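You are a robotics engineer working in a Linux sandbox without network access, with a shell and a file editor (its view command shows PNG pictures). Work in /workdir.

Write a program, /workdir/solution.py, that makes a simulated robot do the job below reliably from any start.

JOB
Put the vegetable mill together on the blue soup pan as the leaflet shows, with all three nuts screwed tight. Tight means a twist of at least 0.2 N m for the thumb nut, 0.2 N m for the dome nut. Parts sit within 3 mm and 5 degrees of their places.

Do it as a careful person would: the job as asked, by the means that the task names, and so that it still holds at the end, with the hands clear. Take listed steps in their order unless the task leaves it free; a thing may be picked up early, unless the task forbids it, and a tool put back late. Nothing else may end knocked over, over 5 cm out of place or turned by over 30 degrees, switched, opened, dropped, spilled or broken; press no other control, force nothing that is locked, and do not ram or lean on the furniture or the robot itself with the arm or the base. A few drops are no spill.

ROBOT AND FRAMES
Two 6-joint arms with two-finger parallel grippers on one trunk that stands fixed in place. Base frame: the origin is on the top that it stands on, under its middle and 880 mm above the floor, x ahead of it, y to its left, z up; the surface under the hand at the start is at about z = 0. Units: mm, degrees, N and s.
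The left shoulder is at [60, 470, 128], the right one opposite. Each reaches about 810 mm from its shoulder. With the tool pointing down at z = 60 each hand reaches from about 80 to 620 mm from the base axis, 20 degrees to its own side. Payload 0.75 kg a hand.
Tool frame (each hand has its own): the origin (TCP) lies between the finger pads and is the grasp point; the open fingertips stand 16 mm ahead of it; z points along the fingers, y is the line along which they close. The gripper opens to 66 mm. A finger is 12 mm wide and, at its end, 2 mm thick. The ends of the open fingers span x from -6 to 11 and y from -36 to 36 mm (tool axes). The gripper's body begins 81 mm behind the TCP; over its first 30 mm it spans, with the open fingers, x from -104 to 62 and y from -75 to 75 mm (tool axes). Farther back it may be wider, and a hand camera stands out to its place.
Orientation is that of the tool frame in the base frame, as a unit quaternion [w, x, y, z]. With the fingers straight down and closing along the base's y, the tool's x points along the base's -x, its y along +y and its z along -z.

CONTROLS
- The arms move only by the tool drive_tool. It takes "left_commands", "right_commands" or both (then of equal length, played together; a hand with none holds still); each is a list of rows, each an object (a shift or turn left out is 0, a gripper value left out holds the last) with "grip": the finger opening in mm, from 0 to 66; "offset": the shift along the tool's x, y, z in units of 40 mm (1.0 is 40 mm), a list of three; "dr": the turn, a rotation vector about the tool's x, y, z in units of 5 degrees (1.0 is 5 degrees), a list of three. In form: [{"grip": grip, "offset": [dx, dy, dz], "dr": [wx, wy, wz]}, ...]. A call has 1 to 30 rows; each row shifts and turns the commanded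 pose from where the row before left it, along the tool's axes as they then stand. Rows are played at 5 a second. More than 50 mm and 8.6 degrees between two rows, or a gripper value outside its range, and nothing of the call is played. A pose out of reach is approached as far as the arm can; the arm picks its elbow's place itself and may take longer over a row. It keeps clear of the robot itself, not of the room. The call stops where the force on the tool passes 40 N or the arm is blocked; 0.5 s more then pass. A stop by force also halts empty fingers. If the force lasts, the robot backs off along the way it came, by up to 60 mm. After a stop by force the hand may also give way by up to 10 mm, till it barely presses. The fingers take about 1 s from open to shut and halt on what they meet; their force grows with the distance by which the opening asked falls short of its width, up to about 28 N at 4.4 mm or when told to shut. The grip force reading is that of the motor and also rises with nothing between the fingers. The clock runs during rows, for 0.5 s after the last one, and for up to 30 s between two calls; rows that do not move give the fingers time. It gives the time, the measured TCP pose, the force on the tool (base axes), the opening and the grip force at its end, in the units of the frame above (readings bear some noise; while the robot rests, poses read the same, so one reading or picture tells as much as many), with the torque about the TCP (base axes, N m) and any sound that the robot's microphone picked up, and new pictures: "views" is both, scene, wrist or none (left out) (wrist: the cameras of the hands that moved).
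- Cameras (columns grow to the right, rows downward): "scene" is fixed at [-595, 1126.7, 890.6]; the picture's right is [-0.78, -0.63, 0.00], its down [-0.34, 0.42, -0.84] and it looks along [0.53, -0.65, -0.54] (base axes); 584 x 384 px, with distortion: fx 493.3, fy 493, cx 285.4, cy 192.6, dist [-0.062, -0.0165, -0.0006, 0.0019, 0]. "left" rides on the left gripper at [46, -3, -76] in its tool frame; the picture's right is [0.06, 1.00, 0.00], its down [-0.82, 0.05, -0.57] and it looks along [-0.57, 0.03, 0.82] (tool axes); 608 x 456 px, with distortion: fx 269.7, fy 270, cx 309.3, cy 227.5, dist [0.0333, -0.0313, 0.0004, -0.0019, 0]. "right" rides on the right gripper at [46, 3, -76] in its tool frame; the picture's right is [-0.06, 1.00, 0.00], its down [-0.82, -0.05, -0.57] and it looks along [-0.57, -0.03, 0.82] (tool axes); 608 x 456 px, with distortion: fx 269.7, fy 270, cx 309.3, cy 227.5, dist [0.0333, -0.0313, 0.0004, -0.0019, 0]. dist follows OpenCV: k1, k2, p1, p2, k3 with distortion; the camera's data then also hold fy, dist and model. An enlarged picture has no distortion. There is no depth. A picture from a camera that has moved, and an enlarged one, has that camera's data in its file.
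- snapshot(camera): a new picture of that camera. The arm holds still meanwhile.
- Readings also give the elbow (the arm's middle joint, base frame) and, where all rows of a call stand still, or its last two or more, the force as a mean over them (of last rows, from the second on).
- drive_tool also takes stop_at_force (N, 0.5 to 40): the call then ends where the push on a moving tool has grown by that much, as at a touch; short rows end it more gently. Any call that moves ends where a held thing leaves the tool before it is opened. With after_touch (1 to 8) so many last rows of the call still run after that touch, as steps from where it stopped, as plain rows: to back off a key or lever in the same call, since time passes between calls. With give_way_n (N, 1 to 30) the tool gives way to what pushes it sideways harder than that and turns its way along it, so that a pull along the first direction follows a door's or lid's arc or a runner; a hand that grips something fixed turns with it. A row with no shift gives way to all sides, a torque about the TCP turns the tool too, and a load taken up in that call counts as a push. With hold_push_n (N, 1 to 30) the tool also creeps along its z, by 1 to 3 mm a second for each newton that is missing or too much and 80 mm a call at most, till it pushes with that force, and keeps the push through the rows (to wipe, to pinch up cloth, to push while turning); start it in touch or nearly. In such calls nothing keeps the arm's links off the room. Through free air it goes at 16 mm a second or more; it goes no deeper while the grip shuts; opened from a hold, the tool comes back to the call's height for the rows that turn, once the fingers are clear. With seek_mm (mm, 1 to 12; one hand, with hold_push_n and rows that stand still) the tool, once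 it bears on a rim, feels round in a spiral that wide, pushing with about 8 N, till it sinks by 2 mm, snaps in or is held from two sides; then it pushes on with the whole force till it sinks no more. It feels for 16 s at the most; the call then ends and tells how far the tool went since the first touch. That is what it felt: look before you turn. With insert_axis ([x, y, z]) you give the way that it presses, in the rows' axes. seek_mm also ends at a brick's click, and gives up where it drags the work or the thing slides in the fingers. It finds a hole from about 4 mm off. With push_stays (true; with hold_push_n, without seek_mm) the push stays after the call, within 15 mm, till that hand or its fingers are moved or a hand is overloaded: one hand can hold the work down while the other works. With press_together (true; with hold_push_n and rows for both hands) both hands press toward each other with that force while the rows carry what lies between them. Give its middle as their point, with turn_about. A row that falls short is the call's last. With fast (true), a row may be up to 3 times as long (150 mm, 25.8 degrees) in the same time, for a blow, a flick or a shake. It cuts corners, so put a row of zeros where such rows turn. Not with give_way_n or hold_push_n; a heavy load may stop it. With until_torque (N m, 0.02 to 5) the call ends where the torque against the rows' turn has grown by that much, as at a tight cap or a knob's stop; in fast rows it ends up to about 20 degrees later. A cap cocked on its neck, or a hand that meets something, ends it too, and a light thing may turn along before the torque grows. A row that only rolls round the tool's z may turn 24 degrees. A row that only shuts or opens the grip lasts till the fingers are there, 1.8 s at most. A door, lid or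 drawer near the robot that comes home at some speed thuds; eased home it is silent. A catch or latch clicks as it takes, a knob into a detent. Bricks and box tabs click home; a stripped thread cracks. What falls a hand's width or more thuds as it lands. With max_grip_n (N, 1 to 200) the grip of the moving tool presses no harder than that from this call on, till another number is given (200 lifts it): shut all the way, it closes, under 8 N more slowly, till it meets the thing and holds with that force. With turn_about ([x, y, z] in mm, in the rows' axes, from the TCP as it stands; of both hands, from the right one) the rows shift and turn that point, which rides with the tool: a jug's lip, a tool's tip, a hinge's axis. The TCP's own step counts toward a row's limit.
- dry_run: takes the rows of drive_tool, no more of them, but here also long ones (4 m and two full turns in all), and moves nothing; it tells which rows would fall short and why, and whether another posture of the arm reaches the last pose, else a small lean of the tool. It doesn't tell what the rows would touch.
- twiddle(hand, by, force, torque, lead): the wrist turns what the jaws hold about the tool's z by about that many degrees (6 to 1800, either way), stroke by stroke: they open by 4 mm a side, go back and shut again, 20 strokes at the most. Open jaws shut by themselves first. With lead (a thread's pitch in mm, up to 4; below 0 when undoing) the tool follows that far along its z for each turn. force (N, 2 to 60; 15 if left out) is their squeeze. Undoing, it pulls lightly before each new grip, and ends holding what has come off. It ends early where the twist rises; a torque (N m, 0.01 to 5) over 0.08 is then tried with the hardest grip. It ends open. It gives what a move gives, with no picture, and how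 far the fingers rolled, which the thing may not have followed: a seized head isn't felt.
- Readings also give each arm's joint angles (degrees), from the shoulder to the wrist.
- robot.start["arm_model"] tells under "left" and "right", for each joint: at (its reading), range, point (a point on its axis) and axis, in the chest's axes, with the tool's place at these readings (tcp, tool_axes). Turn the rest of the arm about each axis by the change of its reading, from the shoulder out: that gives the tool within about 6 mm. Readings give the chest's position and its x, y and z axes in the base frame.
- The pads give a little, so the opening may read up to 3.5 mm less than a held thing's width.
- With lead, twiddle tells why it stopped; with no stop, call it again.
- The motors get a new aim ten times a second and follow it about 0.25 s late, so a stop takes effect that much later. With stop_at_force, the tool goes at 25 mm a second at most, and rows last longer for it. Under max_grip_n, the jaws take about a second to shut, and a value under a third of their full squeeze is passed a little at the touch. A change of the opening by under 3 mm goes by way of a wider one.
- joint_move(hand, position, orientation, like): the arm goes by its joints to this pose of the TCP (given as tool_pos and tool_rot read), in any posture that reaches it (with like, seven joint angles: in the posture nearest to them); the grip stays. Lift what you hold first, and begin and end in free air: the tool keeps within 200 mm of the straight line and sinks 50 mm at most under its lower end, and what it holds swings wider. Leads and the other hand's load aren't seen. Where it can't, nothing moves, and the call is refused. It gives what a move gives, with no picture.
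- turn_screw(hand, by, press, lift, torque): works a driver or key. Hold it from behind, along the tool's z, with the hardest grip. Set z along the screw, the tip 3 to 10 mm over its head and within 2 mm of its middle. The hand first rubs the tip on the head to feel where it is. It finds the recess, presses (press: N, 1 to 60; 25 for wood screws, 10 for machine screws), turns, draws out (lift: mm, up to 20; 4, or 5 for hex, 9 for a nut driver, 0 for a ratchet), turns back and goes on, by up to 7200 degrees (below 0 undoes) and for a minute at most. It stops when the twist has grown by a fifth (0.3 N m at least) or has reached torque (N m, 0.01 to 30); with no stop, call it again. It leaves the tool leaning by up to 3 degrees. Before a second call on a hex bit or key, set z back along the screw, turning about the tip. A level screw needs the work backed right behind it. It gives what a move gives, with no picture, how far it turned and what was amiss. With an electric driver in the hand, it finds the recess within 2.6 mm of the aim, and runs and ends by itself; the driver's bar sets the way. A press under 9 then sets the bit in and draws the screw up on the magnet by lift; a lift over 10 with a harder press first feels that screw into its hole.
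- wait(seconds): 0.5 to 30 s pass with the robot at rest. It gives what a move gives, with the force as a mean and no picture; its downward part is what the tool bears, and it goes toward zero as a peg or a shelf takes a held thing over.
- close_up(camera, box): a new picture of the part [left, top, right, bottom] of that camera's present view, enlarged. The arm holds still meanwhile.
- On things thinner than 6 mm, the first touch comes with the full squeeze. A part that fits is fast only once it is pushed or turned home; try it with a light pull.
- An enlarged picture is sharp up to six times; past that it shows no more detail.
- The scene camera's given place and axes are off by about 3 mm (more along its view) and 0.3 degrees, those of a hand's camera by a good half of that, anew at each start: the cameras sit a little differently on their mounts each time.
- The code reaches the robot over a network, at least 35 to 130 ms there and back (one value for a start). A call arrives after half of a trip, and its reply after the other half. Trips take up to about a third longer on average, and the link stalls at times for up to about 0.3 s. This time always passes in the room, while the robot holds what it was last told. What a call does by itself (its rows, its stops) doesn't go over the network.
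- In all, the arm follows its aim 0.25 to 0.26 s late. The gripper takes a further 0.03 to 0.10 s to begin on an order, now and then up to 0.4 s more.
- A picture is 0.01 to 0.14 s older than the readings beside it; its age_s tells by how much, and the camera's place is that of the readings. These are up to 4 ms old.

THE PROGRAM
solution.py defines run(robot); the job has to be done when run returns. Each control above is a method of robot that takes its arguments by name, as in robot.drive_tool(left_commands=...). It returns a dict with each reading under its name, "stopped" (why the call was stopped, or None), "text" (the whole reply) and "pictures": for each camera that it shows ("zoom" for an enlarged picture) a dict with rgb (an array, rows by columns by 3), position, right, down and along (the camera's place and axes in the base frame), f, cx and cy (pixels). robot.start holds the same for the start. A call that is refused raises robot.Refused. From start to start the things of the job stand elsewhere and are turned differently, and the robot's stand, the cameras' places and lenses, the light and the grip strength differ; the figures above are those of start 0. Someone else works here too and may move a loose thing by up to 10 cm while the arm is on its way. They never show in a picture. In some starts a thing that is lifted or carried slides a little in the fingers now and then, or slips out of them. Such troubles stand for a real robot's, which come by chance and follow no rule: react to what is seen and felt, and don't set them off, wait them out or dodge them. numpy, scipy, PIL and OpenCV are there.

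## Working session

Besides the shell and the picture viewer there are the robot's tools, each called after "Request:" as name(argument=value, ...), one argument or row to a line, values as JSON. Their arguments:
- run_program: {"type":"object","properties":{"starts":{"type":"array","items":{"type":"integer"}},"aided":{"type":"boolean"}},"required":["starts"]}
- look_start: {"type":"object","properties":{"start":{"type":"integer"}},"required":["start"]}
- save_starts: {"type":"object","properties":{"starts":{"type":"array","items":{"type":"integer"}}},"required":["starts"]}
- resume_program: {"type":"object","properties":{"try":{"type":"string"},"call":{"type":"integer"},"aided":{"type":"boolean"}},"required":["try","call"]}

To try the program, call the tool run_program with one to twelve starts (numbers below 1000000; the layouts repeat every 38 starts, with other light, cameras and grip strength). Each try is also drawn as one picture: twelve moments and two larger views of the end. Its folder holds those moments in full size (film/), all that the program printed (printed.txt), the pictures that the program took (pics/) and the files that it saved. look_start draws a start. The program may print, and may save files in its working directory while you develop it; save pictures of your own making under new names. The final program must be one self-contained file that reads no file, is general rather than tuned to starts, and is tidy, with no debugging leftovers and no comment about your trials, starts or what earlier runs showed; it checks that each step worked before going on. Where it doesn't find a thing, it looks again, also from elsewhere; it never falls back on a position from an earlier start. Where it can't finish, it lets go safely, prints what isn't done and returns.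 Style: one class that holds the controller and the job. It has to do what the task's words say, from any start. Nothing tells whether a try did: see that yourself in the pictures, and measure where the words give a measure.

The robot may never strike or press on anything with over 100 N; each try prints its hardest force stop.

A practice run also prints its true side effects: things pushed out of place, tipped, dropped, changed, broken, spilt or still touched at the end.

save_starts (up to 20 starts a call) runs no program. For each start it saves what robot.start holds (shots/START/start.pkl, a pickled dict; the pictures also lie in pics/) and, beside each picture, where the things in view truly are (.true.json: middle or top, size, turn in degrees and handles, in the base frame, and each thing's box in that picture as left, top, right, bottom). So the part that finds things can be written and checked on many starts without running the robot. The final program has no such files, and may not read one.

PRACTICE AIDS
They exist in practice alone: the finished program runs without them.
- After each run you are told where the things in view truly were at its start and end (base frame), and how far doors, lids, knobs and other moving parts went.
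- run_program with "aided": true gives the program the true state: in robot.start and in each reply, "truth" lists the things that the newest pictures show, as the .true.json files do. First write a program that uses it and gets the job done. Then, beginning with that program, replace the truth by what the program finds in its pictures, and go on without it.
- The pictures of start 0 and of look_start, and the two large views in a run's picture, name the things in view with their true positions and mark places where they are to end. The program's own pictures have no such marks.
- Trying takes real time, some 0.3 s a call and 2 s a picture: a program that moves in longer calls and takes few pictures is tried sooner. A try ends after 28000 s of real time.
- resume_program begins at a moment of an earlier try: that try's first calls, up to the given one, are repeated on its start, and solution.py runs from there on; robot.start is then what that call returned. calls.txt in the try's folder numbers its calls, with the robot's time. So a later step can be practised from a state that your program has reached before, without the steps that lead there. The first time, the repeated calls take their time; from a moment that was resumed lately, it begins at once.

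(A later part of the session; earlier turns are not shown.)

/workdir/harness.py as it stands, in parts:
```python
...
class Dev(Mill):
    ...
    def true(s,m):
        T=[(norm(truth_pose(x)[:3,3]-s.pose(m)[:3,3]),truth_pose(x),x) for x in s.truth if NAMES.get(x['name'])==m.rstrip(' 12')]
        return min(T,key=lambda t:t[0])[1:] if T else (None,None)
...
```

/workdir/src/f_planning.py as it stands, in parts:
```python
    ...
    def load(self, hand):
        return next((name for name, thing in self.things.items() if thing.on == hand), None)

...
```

```bash
cd /workdir; cat src/e_looking.py src/f_planning.py
```

```text
    # ------------------------------------------------------------ looking

    def picture(self, hand, at=None, times=3):
        """A view of that hand's camera; with a point, an enlarged one around it."""
        arm = self.arms[hand]
        if at is None:
            picture = self.call('snapshot', camera=hand)['pictures'][hand]
        else:
            half = arm.view.size / 2 / times
            middle = np.clip(pixels(arm.view, carry(inv(self.eye(hand)), at)), half, arm.view.size - half)
            corners = np.r_[middle - half, middle + half].astype(int).tolist()
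            picture = self.call('close_up', camera=hand, box=corners)['pictures']['zoom']
        self.note_joints(hand, inverse(hand, camera_pose(picture) @ inv(arm.mount)))
        view = view_of(picture, hand, arm.opening)
        if at is None:
            arm.view = view
        return view

    def outline(self, view, name):
        """A function that gives the visible part of a thing's outline for its pose in the camera's axes."""
        hand, model = view.hand, SHAPES.get(name, view.fingers)
        others = [(inv(self.pose(other)) @ self.eye(hand) if hand in self.bearers(other) else None,
                   self.pose_in(other, name), SHAPES.get(other, view.fingers))
                  for other in [*self.things, hand] if other != name]

        def visible(pose):
            eye = inv(pose)[:3, 3]
            samples = np.vstack([model.edges] + [flanks(eye, *tube) for tube in model.tubes])
            samples = samples[in_picture(view, carry(pose, samples[:, :3]))]
            if name != hand:
                samples = samples[~hidden(samples[:, :3], eye, model)]
            for camera, relative, other in others:
                relative = relative if camera is None else camera @ pose
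                samples = samples[~hidden(carry(relative, samples[:, :3]), carry(relative, eye), other)]
            return samples
        return visible

    def in_sight(self, view, name):
        return len(self.outline(view, name)(inv(self.eye(view.hand)) @ self.pose(name)))

    def fit(self, view, name, least=10):
        """Fit a thing's outline and learn from it if it fits. Gives the share of the outline that does."""
        scatter = np.diag(spread(.12, .12, .05, .1) ** 2)
        before = self.beliefs()
        for last in (False, True):
            pose, slopes = self.sighting(view.hand, name)
            fit = fit_outline(view, pose, slopes @ self.covariance @ slopes.T + scatter, self.outline(view, name), self.rng)
            quality = fit.quality if fit and fit.count >= least and fit.surprise < 5 else 0
            if quality < FITS:
                self.believe(before)
                break
            final = last or fit.width < 6
            share = inv(np.eye(6) + fit.information @ scatter) * (1 if final else .02)
            self.learn(slopes, share @ fit.information, share @ fit.vector)
            if final:
                break
        view.fits[name] = quality
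        return quality

    def track(self, view, name):
        """Fit a thing that may have shifted, ever more loosely until it fits well."""
        before, best = self.beliefs(), (0, 0, None)
        for slack in (0, 1, 3):
            self.loosen(name, slack * spread(2, 1.5, 2, 3))
            quality = self.fit(view, name)
            best = max(best, (quality - .04 * slack, quality, self.beliefs()), key=lambda entry: entry[0])
            self.believe(before)
            if quality >= FITS_WELL:
                break
        if best[1] >= FITS:
            self.believe(best[2])
        view.fits[name] = best[1]
        return best[1] >= FITS

    def find_turn(self, view):
        """See how the paddle and its crank have turned."""
        before, best = self.beliefs(), (2 * FITS, self.beliefs())
        for angle in range(0, 360, 15):
            self.turned('paddle', angle, 8)
            self.loosen('crank', spread(.5, .5, 3, 1))
            quality = self.fit(view, 'crank', 25) + self.fit(view, 'paddle')
            best = max(best, (quality, self.beliefs()), key=lambda option: option[0])
            self.believe(before)
            if angle == 0 and quality > 2.3 * FITS_WELL:
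                break
        self.believe(best[1])

    def look(self, hand, *names, closely=None):
        """Take a picture and learn from all that it shows. Gives those of the named things that it does not show."""
        view = self.picture(hand)
        if 'crank' in names and 'crank' in self.done:
            self.find_turn(view)
        counts = {name: self.in_sight(view, name) for name in self.things if name in names or name not in self.covered()}
        found = {}
        for name in sorted(counts, key=lambda name: -counts[name] * (1 if name in names else 2)):
            if name in names:
                found[name] = self.track(view, name)
            elif counts[name] >= 25:
                self.fit(view, name, 25)
        for name, count in counts.items():
            if self.is_loose(name) and view.fits.get(name, 1) < FITS and count > len(SHAPES[name].edges) / 3:
                found[name] = self.spot(view, name)
        if closely is not None:
            view = self.picture(hand, closely, 2.2)
            for name in names:
                found[name] = self.track(view, name) or found.get(name)
        return [name for name in names if not found.get(name) and counts[name] >= 20]

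    def is_loose(self, name):
        return self.things[name].on is None and all(thing.on != name for thing in self.things.values())

    def covered(self):
        return [name for name, cover in (('disc', 'paddle'), ('spring', 'bar')) if cover in self.done]

    def in_colour(self, view):
        if view.colours is None:
            view.colours = colour_maps(view, self.clear_of_fingers(view))
        return view

    def agreement(self, view, name):
        """How well the colours suit a thing where it is thought to be: its worst cue, from -1 to 1."""
        eye, colours, cues = self.eye(view.hand), self.in_colour(view).colours, []
        for colour, *sets in LOOKS[name].cues:
            means = []
            for sign, points in ((sign, carry(self.pose(name), each)) for sign, each in zip(BOTH, sets) if len(each)):
                shown = in_picture(view, carry(inv(eye), points)) & ~self.screened(points, eye[:3, 3], [name, 'board'])
                columns, rows = np.rint(pixels(view, carry(inv(eye), points[shown]))).astype(int).T
                weight = colours['any'][rows, columns].sum()
                means.append(sign * colours[colour][rows, columns].sum() / max(weight, .6 * len(points)))
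            cues.append(np.mean(means))
        return min(cues)

    def clear_of_fingers(self, view):
        """The picture's mask: 1 where the fingers leave the view free."""
        rows, columns = np.mgrid[0:view.size[1]:4, 0:view.size[0]:4]
        matrix = np.r_[np.c_[np.diag(view.focal), view.centre], [[0, 0, 1]]]
        rays = cv2.undistortPoints(np.c_[columns.ravel(), rows.ravel()].astype('f4')[:, None], matrix, np.array(view.lens))
        mount = self.arms[view.hand].mount
        free = ~hidden(carry(mount, 200 * np.c_[rays[:, 0], np.ones(rows.size)]), mount[:3, 3], view.fingers)
        return cv2.resize(cv2.erode(free.reshape(rows.shape).astype('f4'), np.ones((3, 3))), tuple(view.size))

    def screened(self, points, eye, but=()):
        """Which points other things hide from the eye."""
        result = np.zeros(len(points), bool)
        for name in self.things:
            if name not in but:
                inward = inv(self.pose(name))
                result |= hidden(carry(inward, points), carry(inward, eye), SHAPES[name])
        return result

    def footing(self, point):
        """The height of what bears a thing at this point, and the doubt about that."""
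        if 'board' not in self.things:
            return 4.5, 5
        outside = (np.abs(carry(inv(self.pose('board')), point)[:2]) - [137.5, 125]).max()
        return (4.5, 5) if abs(outside) < 12 else (0, 0) if outside > 0 else (9, 0)

    def on_counter(self, points):
        """Which points lie in the work area, between the counter's edge and the appliances behind the board."""
        back = self.pose('board')[0, 3] + 145 if 'board' in self.things else 520
        return (points[..., 0] > -50) & (points[..., 0] < back) & (np.abs(points[..., 1] - 170) < 640)

    def spot(self, view, name, height=None):
        """Search a view for a thing by its colours and prove it by its outline."""
        hand, look, eye = view.hand, LOOKS[name], self.eye(view.hand)
        middle = np.array([0, 0, SHAPES[name].cloud[:, 2].mean() * (name != 'leaflet')])
        floor = height if height is not None else 0 if look.size >= 60 and name != 'bar' else 5
        twins = [self.pose(other)[:3, 3] for other in self.things if other != name and LOOKS[other] is look]
        options = [(score, pose) for score, pose in proposals(self.in_colour(view), eye, look, floor)
                   if self.on_counter(pose[:3, 3])
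                   and all(norm(pose[:2, 3] - point[:2]) > 20 for point in twins)
                   and (look.size >= 60 or not self.screened(carry(pose, [middle + (0, 0, 4)]), eye[:3, 3], [name])[0])]
        before, best, close_up = self.beliefs(), (0, None), None
        for score, pose in options[:3]:
            if look.size < 30 and close_up is None:
                close_up = self.picture(hand, carry(pose, middle + (30 * (name == 'crank'), 0, 0)), 3 + (name != 'crank'))
            self.anchor(hand, name, pose, middle, floor == 5)
            quality = self.fit(close_up or view, name, 25 if name == 'leaflet' else len(SHAPES[name].edges) / 3.5)
            agreement = self.agreement(view, name)
            if quality >= .5 and agreement + quality - FITS_WELL >= look.agrees and quality + agreement / 3 > best[0]:
                best = quality + agreement / 3, self.beliefs()
            elif quality >= FITS_WELL:
                self.last_seen[name] = pose[:3, 3]
            self.believe(before)
        if best[1]:
            self.believe(best[1])
            view.fits[name] = best[0]
        return best[1] is not None

    def anchor(self, hand, name, pose, middle, stand):
        """Tie a thing to the line of sight on which it was spotted. It is entered anew if it was not expected there."""
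        look, eye = LOOKS[name], self.eye(hand)[:3, 3]
        height, doubt = self.footing(pose[:3, 3]) if stand else (pose[2, 3], 0)
        sight = carry(pose, middle) - eye
        pose = frame(sight * (height - pose[2, 3]) / sight[2]) @ pose
        for anew in (name not in self.things, True):
            if anew:
                self.put(name, self.things[name].on if name in self.things else None, pose,
                         spread(60, np.hypot(look.rest[0], doubt), look.rest[1], 30 if len(look.yaws) > 1 else 8))
            known = self.pose(name)
            yaw = wrapped(yaw_of(pose) - yaw_of(known), look.period) if len(look.yaws) > 1 else 0
            across = np.eye(3) - np.outer(sight, sight) / (sight @ sight)
            lever = np.c_[known[:3, :3], known[:3, :3] @ np.cross(np.eye(3), middle).T]
            information = lever.T @ across @ lever / (2.5 + look.size / 25) ** 2
            information[5, 5] += (len(look.yaws) > 1) / rad(look.period / len(look.yaws) / 2 + 2) ** 2
            miss = np.r_[(pose[:3, 3] - known[:3, 3]) @ known[:3, :3], 0, 0, rad(yaw)]
            slopes = self.sighting(hand, name)[1]
            doubts = slopes @ self.covariance @ slopes.T
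            if anew or miss @ information @ inv(np.eye(6) + doubts @ information) @ miss < 16:
                return self.learn(slopes, information, information @ miss)

    def vague(self, hand, name):
        """Whether the camera knows too little of where to expect a thing to trust its outline alone."""
        slopes = self.sighting(hand, name)[1][:3]
        return np.trace(slopes @ self.covariance @ slopes.T) > 15 ** 2

    def survey(self, hand, wanted):
        """Take a picture, tie the arm to the known things in it, then spot the wanted ones."""
        arm, view = self.arms[hand], self.picture(hand)
        for name in [name for name in LOOKS if name in self.things and name not in self.covered()]:
            if not self.holder(name) and self.in_sight(view, name) >= 25:
                vague = self.vague(hand, name)
                if (vague or self.fit(view, name, 25) < FITS) and self.is_loose(name) and not (vague and name in NUTS):
                    self.spot(view, name)
        for name in [name for name in LOOKS if name in wanted and name not in self.things]:
            if name == 'board' and not arm.views and max(view.fits.values(), default=0) < FITS:
                continue
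            if name not in NUTS or not any(self.vague(hand, nut) for nut in NUTS if nut in self.things):
                self.spot(view, name)
        arm.views += max(view.fits.values(), default=0) >= FITS_WELL

    # ------------------------------------------------------------ keeping clear

    def load(self, hand):
        return next((name for name, thing in self.things.items() if thing.on == hand), None)

    def cloud(self, name):
        return carry(self.pose(name), SHAPES[name].cloud)

    def obstacles(self, *but):
        """Points on everything that stands on the counter."""
        clouds = [ROBOT] + [self.cloud(name) for name in self.things if name not in but and not self.holder(name)]
        return np.vstack(clouds + ([APPLIANCES + self.pose('board')[:3, 3]] if 'board' in self.things else []))

    def arm_cloud(self, hand):
        tool, load = self.tool(hand), self.load(hand)
        chain = [backed(tool, 110)[:3, 3], backed(tool, HAND_LENGTH)[:3, 3], elbow_at(hand, self.arms[hand].joints)]
        links = [np.linspace(a, b, 10)[:, None] + 35 * ALL_WAYS for a, b in zip(chain, chain[1:])]
        body = [dots((-25, 25), range(-75, 76, 25), -95), dots(range(-104, 65, 21), (-14, 14), -85),
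                *(dots(0, (-40, 40), z) for z in range(-70, 20, 20))]
        return np.vstack([*np.vstack(links), carry(tool, np.vstack(body)), *([self.cloud(load)] if load else [])])

    def gauge(self, hand):
        """A function that gives the free room round an arm and its load at a posture, and where the tool is then."""
        load, blocks = self.load(hand), gripper(self.arms[hand].opening)
        cloud = np.vstack([self.obstacles(), self.arm_cloud(OTHER[hand])])
        lowest = np.r_[dots(0, (-35, 35), 16), dots((-104, 64), (-30, 30), -81), dots((-60, 60), (-60, 60), -220)]
        if load:
            points, ways = carry(self.pose_in(hand, load), SHAPES[load].cloud), ALL_WAYS @ self.pose_in(hand, load)[:3, :3].T
            blocks, lowest = blocks + [np.c_[ways, (points @ ways.T).max(0)]], np.r_[lowest, points]

        def room(joints):
            tool = self.tool(hand, joints)
            return min(clearance(hand, tool, blocks, cloud), carry(tool, lowest)[:, 2].min() - 20), tool[:3, 3]
        return room

    def route(self, hand, goal):
        """Postures that lead to a true pose of the tool: over what is in the way, by as little as is safe, or round it."""
        start, finish = self.arms[hand].joints, inverse(hand, within_reach(hand, self.reading_for(hand, goal)))
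        room = self.gauge(hand)
        ends = [room(start), room(finish)]

        def free(joints):
            spare, place = room(joints)
            return spare >= min(margin, *(least - 4 + .15 * norm(place - end) for least, end in ends))

        def nearby():
            joints = np.clip((start, finish)[self.rng.integers(2)] + self.rng.normal(size=6) * .3, JOINT_MIN, JOINT_MAX)
            return np.clip(raised(hand, joints, self.rng.uniform(100, 400)), JOINT_MIN + .1, JOINT_MAX - .1)

        for margin in (25 + 3 * self.setbacks, 15):
            for height in (0, *np.arange(min(end[2] for _, end in ends) + 25, 430, 25)):
                postures = [start, raised(hand, start, height), raised(hand, finish, height), finish]
                if all(map(free, through(postures, 20)[::-1])):
                    return postures
            if postures := way_round(start, finish, free, nearby):
                return postures
        raise RuntimeError(f'the {hand} hand has no free way')

    def travel(self, hand, goal):
        if not self.arms[OTHER[hand]].parked and self.arms[OTHER[hand]].post is None:
            self.park(OTHER[hand])
        self.withdraw(hand)
        self.follow(hand, through(self.route(hand, goal), 30 if self.load(hand) else 40))

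    def park(self, hand):
        self.withdraw(hand)
        self.follow(hand, through(self.route(hand, frame(SHOULDER[hand] * (3, .85, 2.55)) @ DOWN), 40))
        self.arms[hand].parked = True

    def withdraw(self, hand):
        """Leave the work the way the hand came in: upward with a part, else backward with open fingers."""
        arm = self.arms[hand]
        if arm.way_out and self.load(hand):
            self.glide(hand, lifted(self.tool(hand), arm.way_out), 8)
        elif arm.way_out:
            self.grip(hand, arm.wide)
            self.glide(hand, backed(self.tool(hand), arm.way_out))
        arm.way_out, arm.post = 0, None
        self.bring_in_step(hand)

    # ------------------------------------------------------------ searching

    def viewpoint(self, hands, points, weights):
        """The hand and pose from which most of these points can be seen, and how well each."""
        options, cloud = [], self.obstacles()
        safe = 'leaflet' in self.things and all(arm.views >= 3 for arm in self.arms.values())
        for hand in hands:
            arm = self.arms[hand]
            free = np.pad(self.clear_of_fingers(arm.view)[1:-1, 1:-1] > .5, 1).astype(np.uint8)
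            free = np.minimum(cv2.distanceTransform(free, cv2.DIST_L2, 3) / 35, 1)
            for x, y, z, yaw, lean in self.rng.uniform((90, -380, 230 if safe else 320, -180, -10),
                                                       (420, 490, 320, 180, 20), (900, 5)):
                tool = frame((x, y, z), rz(rad(yaw)) @ ry(rad(lean))) @ DOWN
                if strain(hand, tool) < 1:
                    local = carry(inv(tool @ arm.mount), points)
                    columns, rows = pixels(arm.view, local).astype(int).clip(0, arm.view.size - 1).T
                    seen = free[rows, columns] * (local[:, 2] > 20) * np.clip(2.2 - norm(local, axis=1) / 300, 0, 1)
                    effort = 1 + .04 * np.abs(inverse(hand, tool) - arm.joints).sum() + .2 * arm.parked
                    options.append((weights @ seen / effort, effort, hand, tool, seen))
        best = (0, None)
        for most, effort, hand, tool, seen in sorted(options, key=lambda option: -option[0])[:150]:
            if most > best[0] and clearance(hand, tool, gripper(66), cloud) > 35:
                seen = seen * ~self.screened(points, (tool @ self.arms[hand].mount)[:3, 3])
                best = max(best, (weights @ seen / effort, (hand, tool, seen)), key=lambda option: option[0])
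        if best[1] is None:
            raise RuntimeError('there is no place to look from')
        return best[1]

    def view_more(self, points, weights, hands=SHOULDER):
        """Go where most is to be seen. Gives the hand, and lowers the weights of what it sees."""
        hand, tool, seen = self.viewpoint([hand for hand in hands if not self.load(hand)], points, weights)
        self.withdraw(hand)
        self.grip(hand, 66)
        self.travel(hand, tool)
        weights *= 1 - .8 * seen
        return hand

    def find(self, *names, views=14):
        """Look from one place after another until these things are found and both arms know their errors."""
        points = dots(range(-30, 520, 25), range(-460, 800, 25), 22)
        unseen, hinted = np.ones(len(points)), {}
        for _ in range(views):
            wanted = [name for name in names if name not in self.things]
            novices = [hand for hand, arm in self.arms.items() if arm.views < 3]
            if not wanted and not novices:
                return
            hints = {name: self.last_seen[name] for name in wanted if name in self.last_seen}
            hints.update({name: self.pose(name)[:3, 3] for name in self.things if novices and not wanted})
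            for name, place in hints.items():
                if name not in hinted or norm(place - hinted[name]) > 30:
                    hinted[name] = place
                    unseen += 6 * np.exp(-(norm(points[:, :2] - place[:2], axis=1) / 90) ** 2)
            unseen *= self.on_counter(points)
            hand = self.view_more(points, unseen, novices if novices and len(wanted) < 3 else SHOULDER)
            self.survey(hand, LOOKS)

    def inspect(self, name, *places, views=2):
        """Look at a thing and at the bowl from wherever these places on the thing show best."""
        points = carry(self.pose(name), np.vstack(places))
        weights = np.ones(len(points))
        for _ in range(views):
            self.look(self.view_more(points, weights), 'bowl', name, closely=carry(self.pose('bowl'), (0, 0, 20)))

    def need(self, *names):
        self.find(*names)
        for name in names:
            if name not in self.things:
                raise RuntimeError(f'the {name} was not found')

    # ------------------------------------------------------------ choosing hands and grasps

    def effort(self, hand, tools, blocks=(), cloud=None):
        """What it costs a hand to pass these true poses of the tool; infinite where it cannot."""
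        if any(norm(to_wrist(hand, tool)) > 625 for tool in tools):
            return np.inf
        error = inv(self.tool(hand, inverse(hand, tools[0]))) @ tools[0]
        cost = max(strain(hand, tool @ error) for tool in tools) + (inverse(hand, tools[0])[5] / 4) ** 2
        if cost < np.inf and blocks:
            room = min(clearance(hand, tool, blocks, cloud, keen=3) for tool in tools)
            return np.inf if room < 3 else cost + (max(0, 22 - room) / 6) ** 2
        return cost

    def best_way(self, name, seats, grasps, opening, entry, origin=None):
        """The cheapest way to bring a thing, from where it is or from origin, to one of these poses, each given with a
        cost of its own. Gives (cost, hand, grasp, pose)."""
        best, cloud, blocks, costs = (np.inf, None, None, None), self.obstacles(name), gripper(opening), {}
        least = min([bias for bias, _ in seats], default=0)

        def cost(hand, tool, height):
            key = hand, height, (tool.round(2) + 0.).tobytes()
            if key not in costs:
                costs[key] = self.effort(hand, [tool, lifted(tool, height), backed(tool, 22)], blocks, cloud)
            return costs[key]

        if origin is None and self.holder(name):
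            starts = [(-least, self.holder(name), self.pose_in(name, self.holder(name)))]
        else:
            origin = self.pose(name) if origin is None else origin
            starts = [(bias - least + self.setbacks * self.rng.random() + cost(hand, origin @ grasp, 18), hand, grasp)
                      for hand in SHOULDER for bias, grasp in grasps]
        for price, hand, grasp in sorted(starts, key=lambda start: start[0]):
            for bias, seat in seats:
                if price + bias < best[0]:
                    best = cheapest([best, (price + bias + cost(hand, seat @ grasp, entry + 8), hand, grasp, seat)])
        return best

    def turner(self, nut):
        """The cost and the hand for turning a nut that stands at this point."""
        return cheapest([(self.effort(hand, [plumb(hand, nut + (0, 0, z), 0) for z in (22, 34)]), hand)
                         for hand in SHOULDER])

    def knob_hold(self, axle, yaws, cloud):
        """The best way for the second hand to hold the crank at one of these yaws, as (cost, hand, yaw, grasp)."""
        hand, blocks, best = OTHER[self.turner(axle + (0, 0, 95))[1]], gripper(50), (np.inf, None, 0, None)
        for (bias, grasp), yaw in product(STRADDLES, yaws):
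            if bias < best[0]:
                tool = upright(*axle, yaw) @ grasp
                best = cheapest([best, (bias + self.effort(hand, [tool, backed(tool, 50)], blocks, cloud), hand, yaw, grasp)])
        return best

    def ease_of(self, bowl):
        """What it would cost to turn the nuts and hold the crank with the bowl in this pose, and to have its
        handle over the other parts."""
        cost = sum(self.turner(carry(bowl, point))[0] for point in ((STUD, 0, 89), (-STUD, 0, 89), (0, 0, 103)))
        if cost < np.inf:
            cloud = np.vstack([self.obstacles(*PARTS), carry(bowl, SHAPES['bowl'].cloud)])
            cost += self.knob_hold(carry(bowl, (0, 0, 8)), range(0, 360, 15), cloud)[0]
        ways = [norm((self.pose(name)[:3, 3] - carry(bowl, (0, -170, 0)))[:2]) for name in PARTS if name in self.things]
        return cost + sum(max(0, 130 - way) / 30 for way in ways[1:])

    def seats(self, name):
        """The poses in which a part may be put on the mill, each with what it costs later on."""
        seats = [self.pose(PARTS[name].on) @ seat for seat in PARTS[name].seats]
        if name == 'bowl':
            return [(min(self.ease_of(seat), 50), seat) for seat in seats]
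        if name == 'paddle':
            yaw = self.knob_hold(seats[0][:3, 3], range(0, 360, 10), self.obstacles('paddle'))[2]
            return [(min(2, abs(wrapped(yaw_of(seat) - yaw)) / 10), seat) for seat in seats]
        taken = [self.pose(nut)[:3, 3] for nut in NUTS if name in NUTS and nut in self.done]
        return [(0, seat) for seat in seats if all(norm(seat[:3, 3] - place) > STUD for place in taken)]

    def room_at(self, name, poses):
        """How far a thing would be from all others in each of these poses."""
        tree = KDTree(self.obstacles(name))
        return [tree.query(carry(pose, SHAPES[name].cloud))[0].min() for pose in poses]

    def free_places(self, name, hands):
        """Poses in which a part can stand on the counter, each with a cost: it should be near these hands and alone."""
        places = np.array([point for point in dots(range(60, 400, 30), range(-240, 700, 30), 0)
                           if self.footing(point) == (0, 0)])
        rooms = KDTree(self.obstacles(name)[:, :2]).query(places[:, :2])[0]
        costs = (np.maximum(0, 120 - rooms) / 25 + norm(places - self.pose(name)[:3, 3], axis=1) / 300
                 + sum(np.maximum(0, norm(places - SHOULDER[hand], axis=1) - 560) / 25 for hand in hands))
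        options = [(costs[i], upright(*places[i], yaw)) for i in [i for i in np.argsort(costs) if rooms[i] > 35][:24]
                   for yaw in range(0, 360, 30)]
        return [option for option, room in zip(options, self.room_at(name, [pose for _, pose in options])) if room > 18]

    def next_move(self, name):
        """How to move a part next, as (hand, grasp, base, pose): onto its seat, or, where one hand can hardly do that,
        onto a free place on the counter."""
        part, seats = PARTS[name], self.seats(name)
        hold, detour = (part.grasps, part.opening), 50 if name in ('bowl', 'paddle') or self.holder(name) else 4
        cost, hand, grasp, seat = self.best_way(name, seats, *hold, part.entry + part.rest)
        best, places = (cost, hand, grasp, part.on, seat), self.free_places(name, SHOULDER) if cost > detour else []
        for tries in range(30):
            first, hand, grasp, place = self.best_way(name, places, *hold, 10)
            if first + detour + tries >= best[0]:
                break
            second = self.best_way(name, seats, *hold, part.entry + part.rest, place)[0]
            best = cheapest([best, (first + detour + second, hand, grasp, None, place)])
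            places = [(bias, other) for bias, other in places if norm(other[:3, 3] - place[:3, 3]) > 1
                      or len(part.seats) < 3 and other is not place]
        if best[1] is None:
            raise RuntimeError(f'no hand can move the {name}')
        return *best[1:4], inv(self.pose(best[3])) @ best[4]
```

```bash
cd /workdir; cat harness.py; ls; ls runs/034_start0 | head -20; ls runs/034_start0/ck | tr '\n' ' '; python3 - <<'E'
import json,glob
f=sorted(glob.glob('shots/0/pics/*scene*.true.json'))
print(f)
d=json.load(open(f[0]))
print(json.dumps(d)[:2500])
E
```

```text
import os,pickle,sys,time,traceback
from PIL import Image
NAMES={'vegetable mill leaflet':'leaflet','enamel soup pan':'pan','sieve disc':'disc','cross bar':'bar','mill parts board':'board','mill bowl':'bowl','mill paddle':'paddle','thumb nut':'nut','dome nut':'dome','mill spring':'spring','mill crank':'crank'}
def truth_pose(x):
    R=rz(rad(x['yaw'])); p=np.array([*x['centre'][:2],x['foot_top_z'][0]]); n=NAMES[x['name']]
    p=p+R@{'bowl':[0,44.3,0],'crank':[-33.3,0,0],'leaflet':[0,-96,0]}.get(n,[0,0,0])
    return frame(p,R@rz(np.pi/2) if n=='board' else R)
def F(v,d=1): return '('+' '.join(f'{x:.{d}f}' for x in np.ravel(v))+')'
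def G6(g): return F(np.r_[g[:3],deg(g[3:])])
class Stop(Exception): pass
class Dev(Mill):
    def __init__(s,robot):
        s.n=0; s.base=0; s.first=0; s.truth=[]; s.out=open('out.txt','w'); os.makedirs('o',exist_ok=True); os.makedirs('ck',exist_ok=True); os.makedirs('r',exist_ok=True); s.t0=time.process_time(); s.bad=[]; s.clock=0
        if OPT.get('ck'):
            s.__dict__.update(pickle.load(open('/workdir/'+OPT['ck'],'rb'))); s.robot=robot
            for a in s.arms.values(): a.view.rgb=a.view.smooth=None; a.__dict__.setdefault('post',None)
            s.take_readings(robot.start)
        else: Mill.__init__(s,robot)
    def say(s,*a): print(s.n,*a,file=s.out,flush=True)
    def mark(s,folder='ck'):
        d={k:v for k,v in s.__dict__.items() if k not in('robot','out','t0','bad','views')}
        d['arms']={h:SimpleNamespace(**{**vars(a),'view':SimpleNamespace(**{**vars(a.view),'rgb':None,'smooth':None,'fields':{},'colours':None})}) for h,a in s.arms.items()}
        pickle.dump(d,open(f'{folder}/{s.n}.pkl','wb'))
    def steps(s): return Mill.steps(s)[s.first:OPT.get('last',99)]
    def attempt(s,action,*args):
        names=[x[1:] for x in Mill.steps(s)]
        if (action,*args) in names: s.first=names.index((action,*args))
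        elif OPT.get('stay'): return
        def logged(*a):
            s.mark(); s.say('STEP',action.__name__,*a,'try',s.setbacks,'clock',round(s.clock),'cpu',round(time.process_time()-s.t0))
            try: action(*a)
            except RuntimeError as e:
                s.say('TROUBLE',e,'@',[f.name for f in traceback.extract_tb(e.__traceback__)][1:]); s.bad.append(str(e))
                if len(s.bad)>OPT.get('bad',99): raise Stop
                raise
        return Mill.attempt(s,logged,*args)
    def call(s,control,**k):
        try: r=Mill.call(s,control,**k)
        except RuntimeError as e: s.say('REFUSED',control,e.__cause__); raise
        s.n+=1; s.clock=r.get('clock',s.clock)
        if r.get('pictures'): pickle.dump((control,k,{c:{**p,'rgb':cv2.imencode('.png',p['rgb'],[cv2.IMWRITE_PNG_COMPRESSION,1])[1]} for c,p in r['pictures'].items()},r.get('truth')),open(f'r/p{s.n}.pkl','wb'))
        if 'truth' in r and r.get('pictures'): s.truth=r['truth']
        extra=[l for l in r.get('text','').split('\n') if l and not l.startswith(('left_','right_','chest','clock')) and 'picture' not in l]
        if control in('drive_tool','joint_move') and (r.get('stopped') or any(w in l for l in extra for w in('sound','hear','reach','crack','thud'))): s.say('  TEXT',' | '.join(extra)[:260])
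        for h in SHOULDER:
            if h+'_contact_force' in r: s.__dict__['f_'+h]=np.array(r[h+'_contact_force'])
        return r
    def picture(s,hand,at=None,times=3):
        v=Mill.picture(s,hand,at,times); v.n=s.n; s.views=getattr(s,'views',[])+[v]; return v
    def flush(s,tag,names=()):
        for v in s.__dict__.pop('views',[]):
            im=np.clip(v.rgb,0,255).astype('u1').copy()
            for m in s.things:
                if m in s.covered() and m not in names: continue
                P=inv(s.eye(v.hand))@s.pose(m); X=s.outline(v,m)(P)
                for u in pixels(v,carry(P,X[:,:3])).round().astype(int): im[u[1],u[0]]=(0,255,0) if v.fits.get(m,0)>=FITS else (255,0,255)
            Image.fromarray(im).save(f'o/{v.n:04}.jpg',quality=92,subsampling=0)
            s.say(' ',tag,v.n,v.hand[0],' '.join(f"{'*'*(m in names)}{m.replace(' ','')[:4]}:{q*100:.0f}" for m,q in v.fits.items()))
        for m in names:
            if m in s.things: s.cmp(m)
    def true(s,m):
        T=[(norm(truth_pose(x)[:3,3]-s.pose(m)[:3,3]),truth_pose(x),x) for x in s.truth if NAMES.get(x['name'])==m.rstrip(' 12')]
        return min(T,key=lambda t:t[0])[1:] if T else (None,None)
    def cmp(s,m):
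        O,x=s.true(m)
        if O is not None:
            E=s.pose(m); s.say('     cmp',m,'est-true',F(E[:3,3]-O[:3,3]),'yaw %.0f'%wrapped(yaw_of(E)-yaw_of(O),180)*(len(LOOKS[m].yaws)>1),'tilt %.1f/%s'%(deg(np.arccos(min(1,E[2,2]))),x['tilt']),'true',F(O[:3,3],0),x['yaw'])
    def look(s,hand,*names,closely=None):
        s.job=('look',(hand,*names),dict(closely=closely)); s.mark('r'); r=Mill.look(s,hand,*names,closely=closely); s.flush('look',names); return r
    def survey(s,hand,wanted):
        s.job=('survey',(hand,list(wanted)),{}); s.mark('r'); had=set(s.things); Mill.survey(s,hand,wanted); s.flush('survey',[m for m in s.things if m not in had])
    def keep_post(s,hand):
        a=s.arms[hand]
        if a.post is not None: o=s.off(hand,a.post); Mill.keep_post(s,hand); s.say('  post',o,s.off(hand,a.post))
    def route(s,hand,goal):
        t=time.process_time(); p=Mill.route(s,hand,goal); s.say('  route',hand[0],F(goal[:3,3],0),'z',[int(forward(hand,q)[2,3]) for q in p],'q',F(deg(p[-1]),0),'%.1fs'%(time.process_time()-t)); return p
    def best_way(s,name,*a,**k):
        b=Mill.best_way(s,name,*a,**k); s.say('  way',name,'%.1f'%b[0],b[1],*([F(b[2][:3,3],0),'lean %.0f'%deg(np.arccos(min(1,-b[2][2,2]))),F(b[3][:3,3],0)] if b[1] else [])); return b
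    def off(s,hand,T):
        A=s.tool(hand); return G6(np.r_[A[:3,3]-T[:3,3],Rotation.from_matrix(A[:3,:3]@T[:3,:3].T).as_rotvec()])
    def settle(s,hand,tool,within=.7):
        n=s.n; Mill.settle(s,hand,tool,within); s.say('  settle',s.n-n,s.off(hand,tool))
    def close_on(s,hand,name,width):
        try: Mill.close_on(s,hand,name,width)
        finally: s.say('  closed',name,s.arms[hand].opening)
    def pick(s,hand,name,grasp):
        Mill.pick(s,hand,name,grasp); s.say('  INHAND',name,G6(gap(inv(grasp),s.pose_in(hand,name))))
    def sink(s,hand,goal):
        s.trace=[]; Mill.sink(s,hand,goal); s.say('  SINK',s.off(hand,goal),' '.join('%.1f/%.0f'%(z-goal[2,3],f) for z,f in s.trace[-9:])); s.trace=None
    def glide(s,hand,tool,*a,**k):
        Mill.glide(s,hand,tool,*a,**k)
        if getattr(s,'trace',None) is not None: s.trace.append((s.tool(hand)[2,3],s.__dict__['f_'+hand][2]))
    def seated(s,name):
        r=Mill.seated(s,name); g=s.off_seat(name)[1]
        if norm(g[:3])<60: s.say('  seated',name,r,G6(g))
        return r
    def roll(s,hand,angle,*a,**k):
        r=Mill.roll(s,hand,angle,*a,**k)
        if angle>-20: s.say('  roll %.0f'%angle,'stop'*r,'q %.0f'%deg(s.arms[hand].joints[5]),'twist %.2f'%s.arms[hand].twist)
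        return r
    def slide(s,name,goal,*a):
        s.say('  SLIDE',name,G6(gap(goal,s.pose_in(s.things[name].on,name)))); Mill.slide(s,name,goal,*a); s.say('  SLID',name,G6(gap(goal,s.pose_in(s.things[name].on,name))))
def run(robot):
    m=Dev(robot)
    try: m.work()
    except Stop: pass
    except Exception: m.say(traceback.format_exc()); print(traceback.format_exc()[-400:])
    m.say('END clock',round(m.clock),'cpu',round(time.process_time()-m.t0),*[f'\n   {n} {G6(m.off_seat(n)[1])}' for n in m.done if n in m.things])
__pycache__
armfit.py
ba.py
ba0.pkl
ba1.pkl
ba2.py
build.py
ck
core.py
ctl.py
dev.py
dims.json
ed.py
est.py
fine.py
geo.py
grid.py
harness.py
kin.py
lay.py
o.sh
osh.py
ov.py
parts.py
pics
plan.py
rep.sh
rig.py
rp.py
runs
sheet.py
shots
show.py
solution.py
src
start0
t_cal.py
t_cue.py
t_dbg.py
t_dbg2.py
t_det.py
t_edge.py
t_est.py
t_grip.py
t_mast.py
t_one.py
t_plan.py
t_rel.py
t_st.py
t_sur.py
v
vis.py
xp.py
calls.txt
ck
film
film.png
o
out.txt
pics
printed.txt
r
solution.py
678.pkl 707.pkl 722.pkl 871.pkl 907.pkl 958.pkl ['shots/0/pics/000_scene.true.json']
{"time_s": 0.0, "things": [{"name": "enamel soup pan", "centre": [360.0, 220.0, 43.0], "size": [233.0, 176.0, 85.0], "yaw": -90.0, "tilt": 0, "foot_top_z": [0.0, 85.0], "box": [201, 169, 261, 220]}, {"name": "mill bowl", "centre": [313.0, 549.0, 47.0], "size": [246.0, 284.0, 94.0], "yaw": -154.0, "tilt": 0, "foot_top_z": [0.0, 94.0], "box": [122, 214, 210, 284]}, {"name": "sieve disc", "centre": [288.0, 20.0, 18.0], "size": [120.0, 120.0, 18.0], "yaw": 90.0, "tilt": 0, "foot_top_z": [9.0, 27.0], "box": [273, 176, 308, 195]}, {"name": "mill paddle", "centre": [432.0, 20.0, 62.0], "size": [112.0, 112.0, 100.0], "yaw": 90.0, "tilt": 0, "foot_top_z": [12.0, 112.0], "box": [253, 147, 274, 175]}, {"name":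 "mill spring", "centre": [475.0, -138.0, 29.0], "size": [19.0, 19.0, 40.0], "yaw": 90.0, "tilt": 0, "foot_top_z": [9.0, 49.0], "box": [275, 141, 280, 153]}, {"name": "cross bar", "centre": [360.0, -83.0, 25.0], "size": [244.0, 26.0, 8.0], "yaw": 0.0, "tilt": 0, "foot_top_z": [21.0, 29.0], "box": [266, 151, 322, 176]}, {"name": "mill crank", "centre": [88.0, -71.0, 25.0], "size": [90.0, 23.0, 50.0], "yaw": -55.0, "tilt": 0, "foot_top_z": [0.0, 50.0], "box": [352, 177, 360, 201]}, {"name": "thumb nut", "centre": [428.0, -138.0, 17.0], "size": [27.0, 27.0, 16.0], "yaw": 90.0, "tilt": 0, "foot_top_z": [9.0, 25.0], "box": [284, 150, 291, 157]}, {"name": "thumb nut", "centre": [380.0, -138.0, 17.0], "size": [27.0, 27.0, 16.0], "yaw": 90.0, "tilt": 0, "foot_top_z": [9.0, 25.0], "box": [294, 154, 302, 160]}, {"name": "dome nut", "centre": [242.0, -132.0, 19.0], "size": [26.0, 26.0, 20.0], "yaw": -36.0, "tilt": 0, "foot_top_z": [9.0, 29.0], "box": [324, 166, 331, 174]}, {"name": "mill parts board", "centre": [360.0, -38.0, 13.0], "size": [250.0, 275.0, 25.0], "yaw": -90.0, "tilt": 0, "foot_top_z": [0.0, 25.0], "box": [253, 149, 337, 203]}, {"name": "switch", "centre": [552.0, -232.0, 22.0], "handles": [[549.0, -232.0, 13.0]], "moves": "turns", "axis": [0.0, -1.0, 0.0], "pivot": [554.0, -232.0, 22.0], "now": -7.0, "shut_open": [-7.0, 7.0], "box": [275, 130, 280, 138]}, {"name": "vegetable mill leaflet", "centre": [322.0, -421.0, 133.0], "size": [420.0, 193.0, 265.0], "yaw": -96.0, "tilt": 0, "foot_top_z": [0.0, 265.0], "box": [299, 59, 399, 165]}, {"name": "lid", "centre": [669.0, -220.0, 120.0], "handles": [[570.0, -220.0, 82.0]], "moves": "turns", "axis": [0.0, 1.0, 0.0], "pivot": [762.0, -220.0, 78.0], "now": -0.0, "shut_open": [0.0, 88.0], "box": [234, 94, 278, 124]}
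```

```bash
cd /workdir; ls v | head -80; cat o.sh; cat build.py
```

```text
s1.png
s2.png
#!/bin/bash
# o.sh run from-call [to-call] : compact log
d=$(ls -d /workdir/runs/$1* | tail -1)
awk -v a=${2:-0} -v b=${3:-99999} '($1+0>=a && $1+0<=b) || $1 !~ /^[0-9]/' $d/out.txt | python3 -c "
import sys,re
out=[]
for l in sys.stdin:
    l=l.rstrip()
    m=re.match(r'\d+ +cmp (.*?) est-true (\(.*?\)) *(yaw \S+)? *tilt (\S+) true (\(.*?\)) (\S+)',l)
    if m: out[-1]+=f' |{m[1][:4]}{m[2]}'+(' y'+m[3][4:] if m[3] else '')+(' t'+m[4] if float(m[4].split('/')[0])>1.5 or float(m[4].split('/')[1])>1.5 else '')+(m[5] if '$T' else '')
    elif ' way ' in l and 'inf None' in l: pass
    else:
        l=re.sub(r' +',' ',l)
        l=re.sub(r' (look|survey) \d+ (.) (.*)',lambda m:' '+m[1][0]+m[2]+' '+' '.join(w for w in m[3].split() if w[0]=='*' or int(w.split(':')[1])<45 or w[:4] in('bowl','pan:')),l)
        l=re.sub(r' z \[.*\] q',' q',l)
        out.append(l)
print('\n'.join(x[:230] for x in out))"
import sys
ORDER=('a_geometry','b_shapes','c_vision','c2_parts','d_control','e_looking','f_planning','g_job')
def source():
    out=''
    for f in ORDER:
        t=open(f'/workdir/src/{f}.py').read().rstrip('\n')
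        out+=t+('\n\n' if f in('d_control','e_looking','f_planning') else '\n\n\n')
    return out.rstrip('\n')+'\n'
if __name__=='__main__':
    s=source(); open('/workdir/core.py','w').write(s)
    if len(sys.argv)>1 and sys.argv[1]=='final': open('/workdir/solution.py','w').write(s)
    else: open('/workdir/solution.py','w').write(s+'\n\nOPT=dict('+','.join(sys.argv[1:])+')\n'+open('/workdir/harness.py').read())
```

```bash
cd /workdir; ls runs | tr '\n' ' '; ls runs/00[1-3]*/pics | head -60 | tr '\n' ' '; ls pics ck | head -30 | tr '\n' ' '
```

```text
003_start1 004_start1 005_start1 006_start1 007_start0 008_start0 008_start7 009_start0 009_start38 010_start1 011_start1 012_start0 013_start0 014_start0 015_start0 016_start0 017_start0 018_start0 019_start0 020_start0 021_start0 022_start0 023_start0 024_start0 025_start0 026_start0 027_start0 028_start0 029_start12 029_start14 029_start17 029_start19 029_start2 029_start20 029_start25 029_start28 029_start5 029_start6 030_start0 030_start12 030_start14 030_start19 031_start0 031_start12 032_start0 033_start0 034_start0 000_left.json 000_left.png 000_right.json 000_right.png 000_scene.json 000_scene.png ck: bar.pkl c0.pkl cal.pkl disc.pkl n0.pkl n1.pkl n2.pkl n3.pkl spring0.pkl t3.pkl  pics: 
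```

```bash
cd /workdir; ls runs/003_start1/pics | tr '\n' ' '; echo; ls runs/004_start1/pics | tr '\n' ' ' | cut -c1-600
```

```text
000_left.json 000_left.png 000_right.json 000_right.png 000_scene.json 000_scene.png 
000_left.json 000_left.png 000_right.json 000_right.png 000_scene.json 000_scene.png 
```

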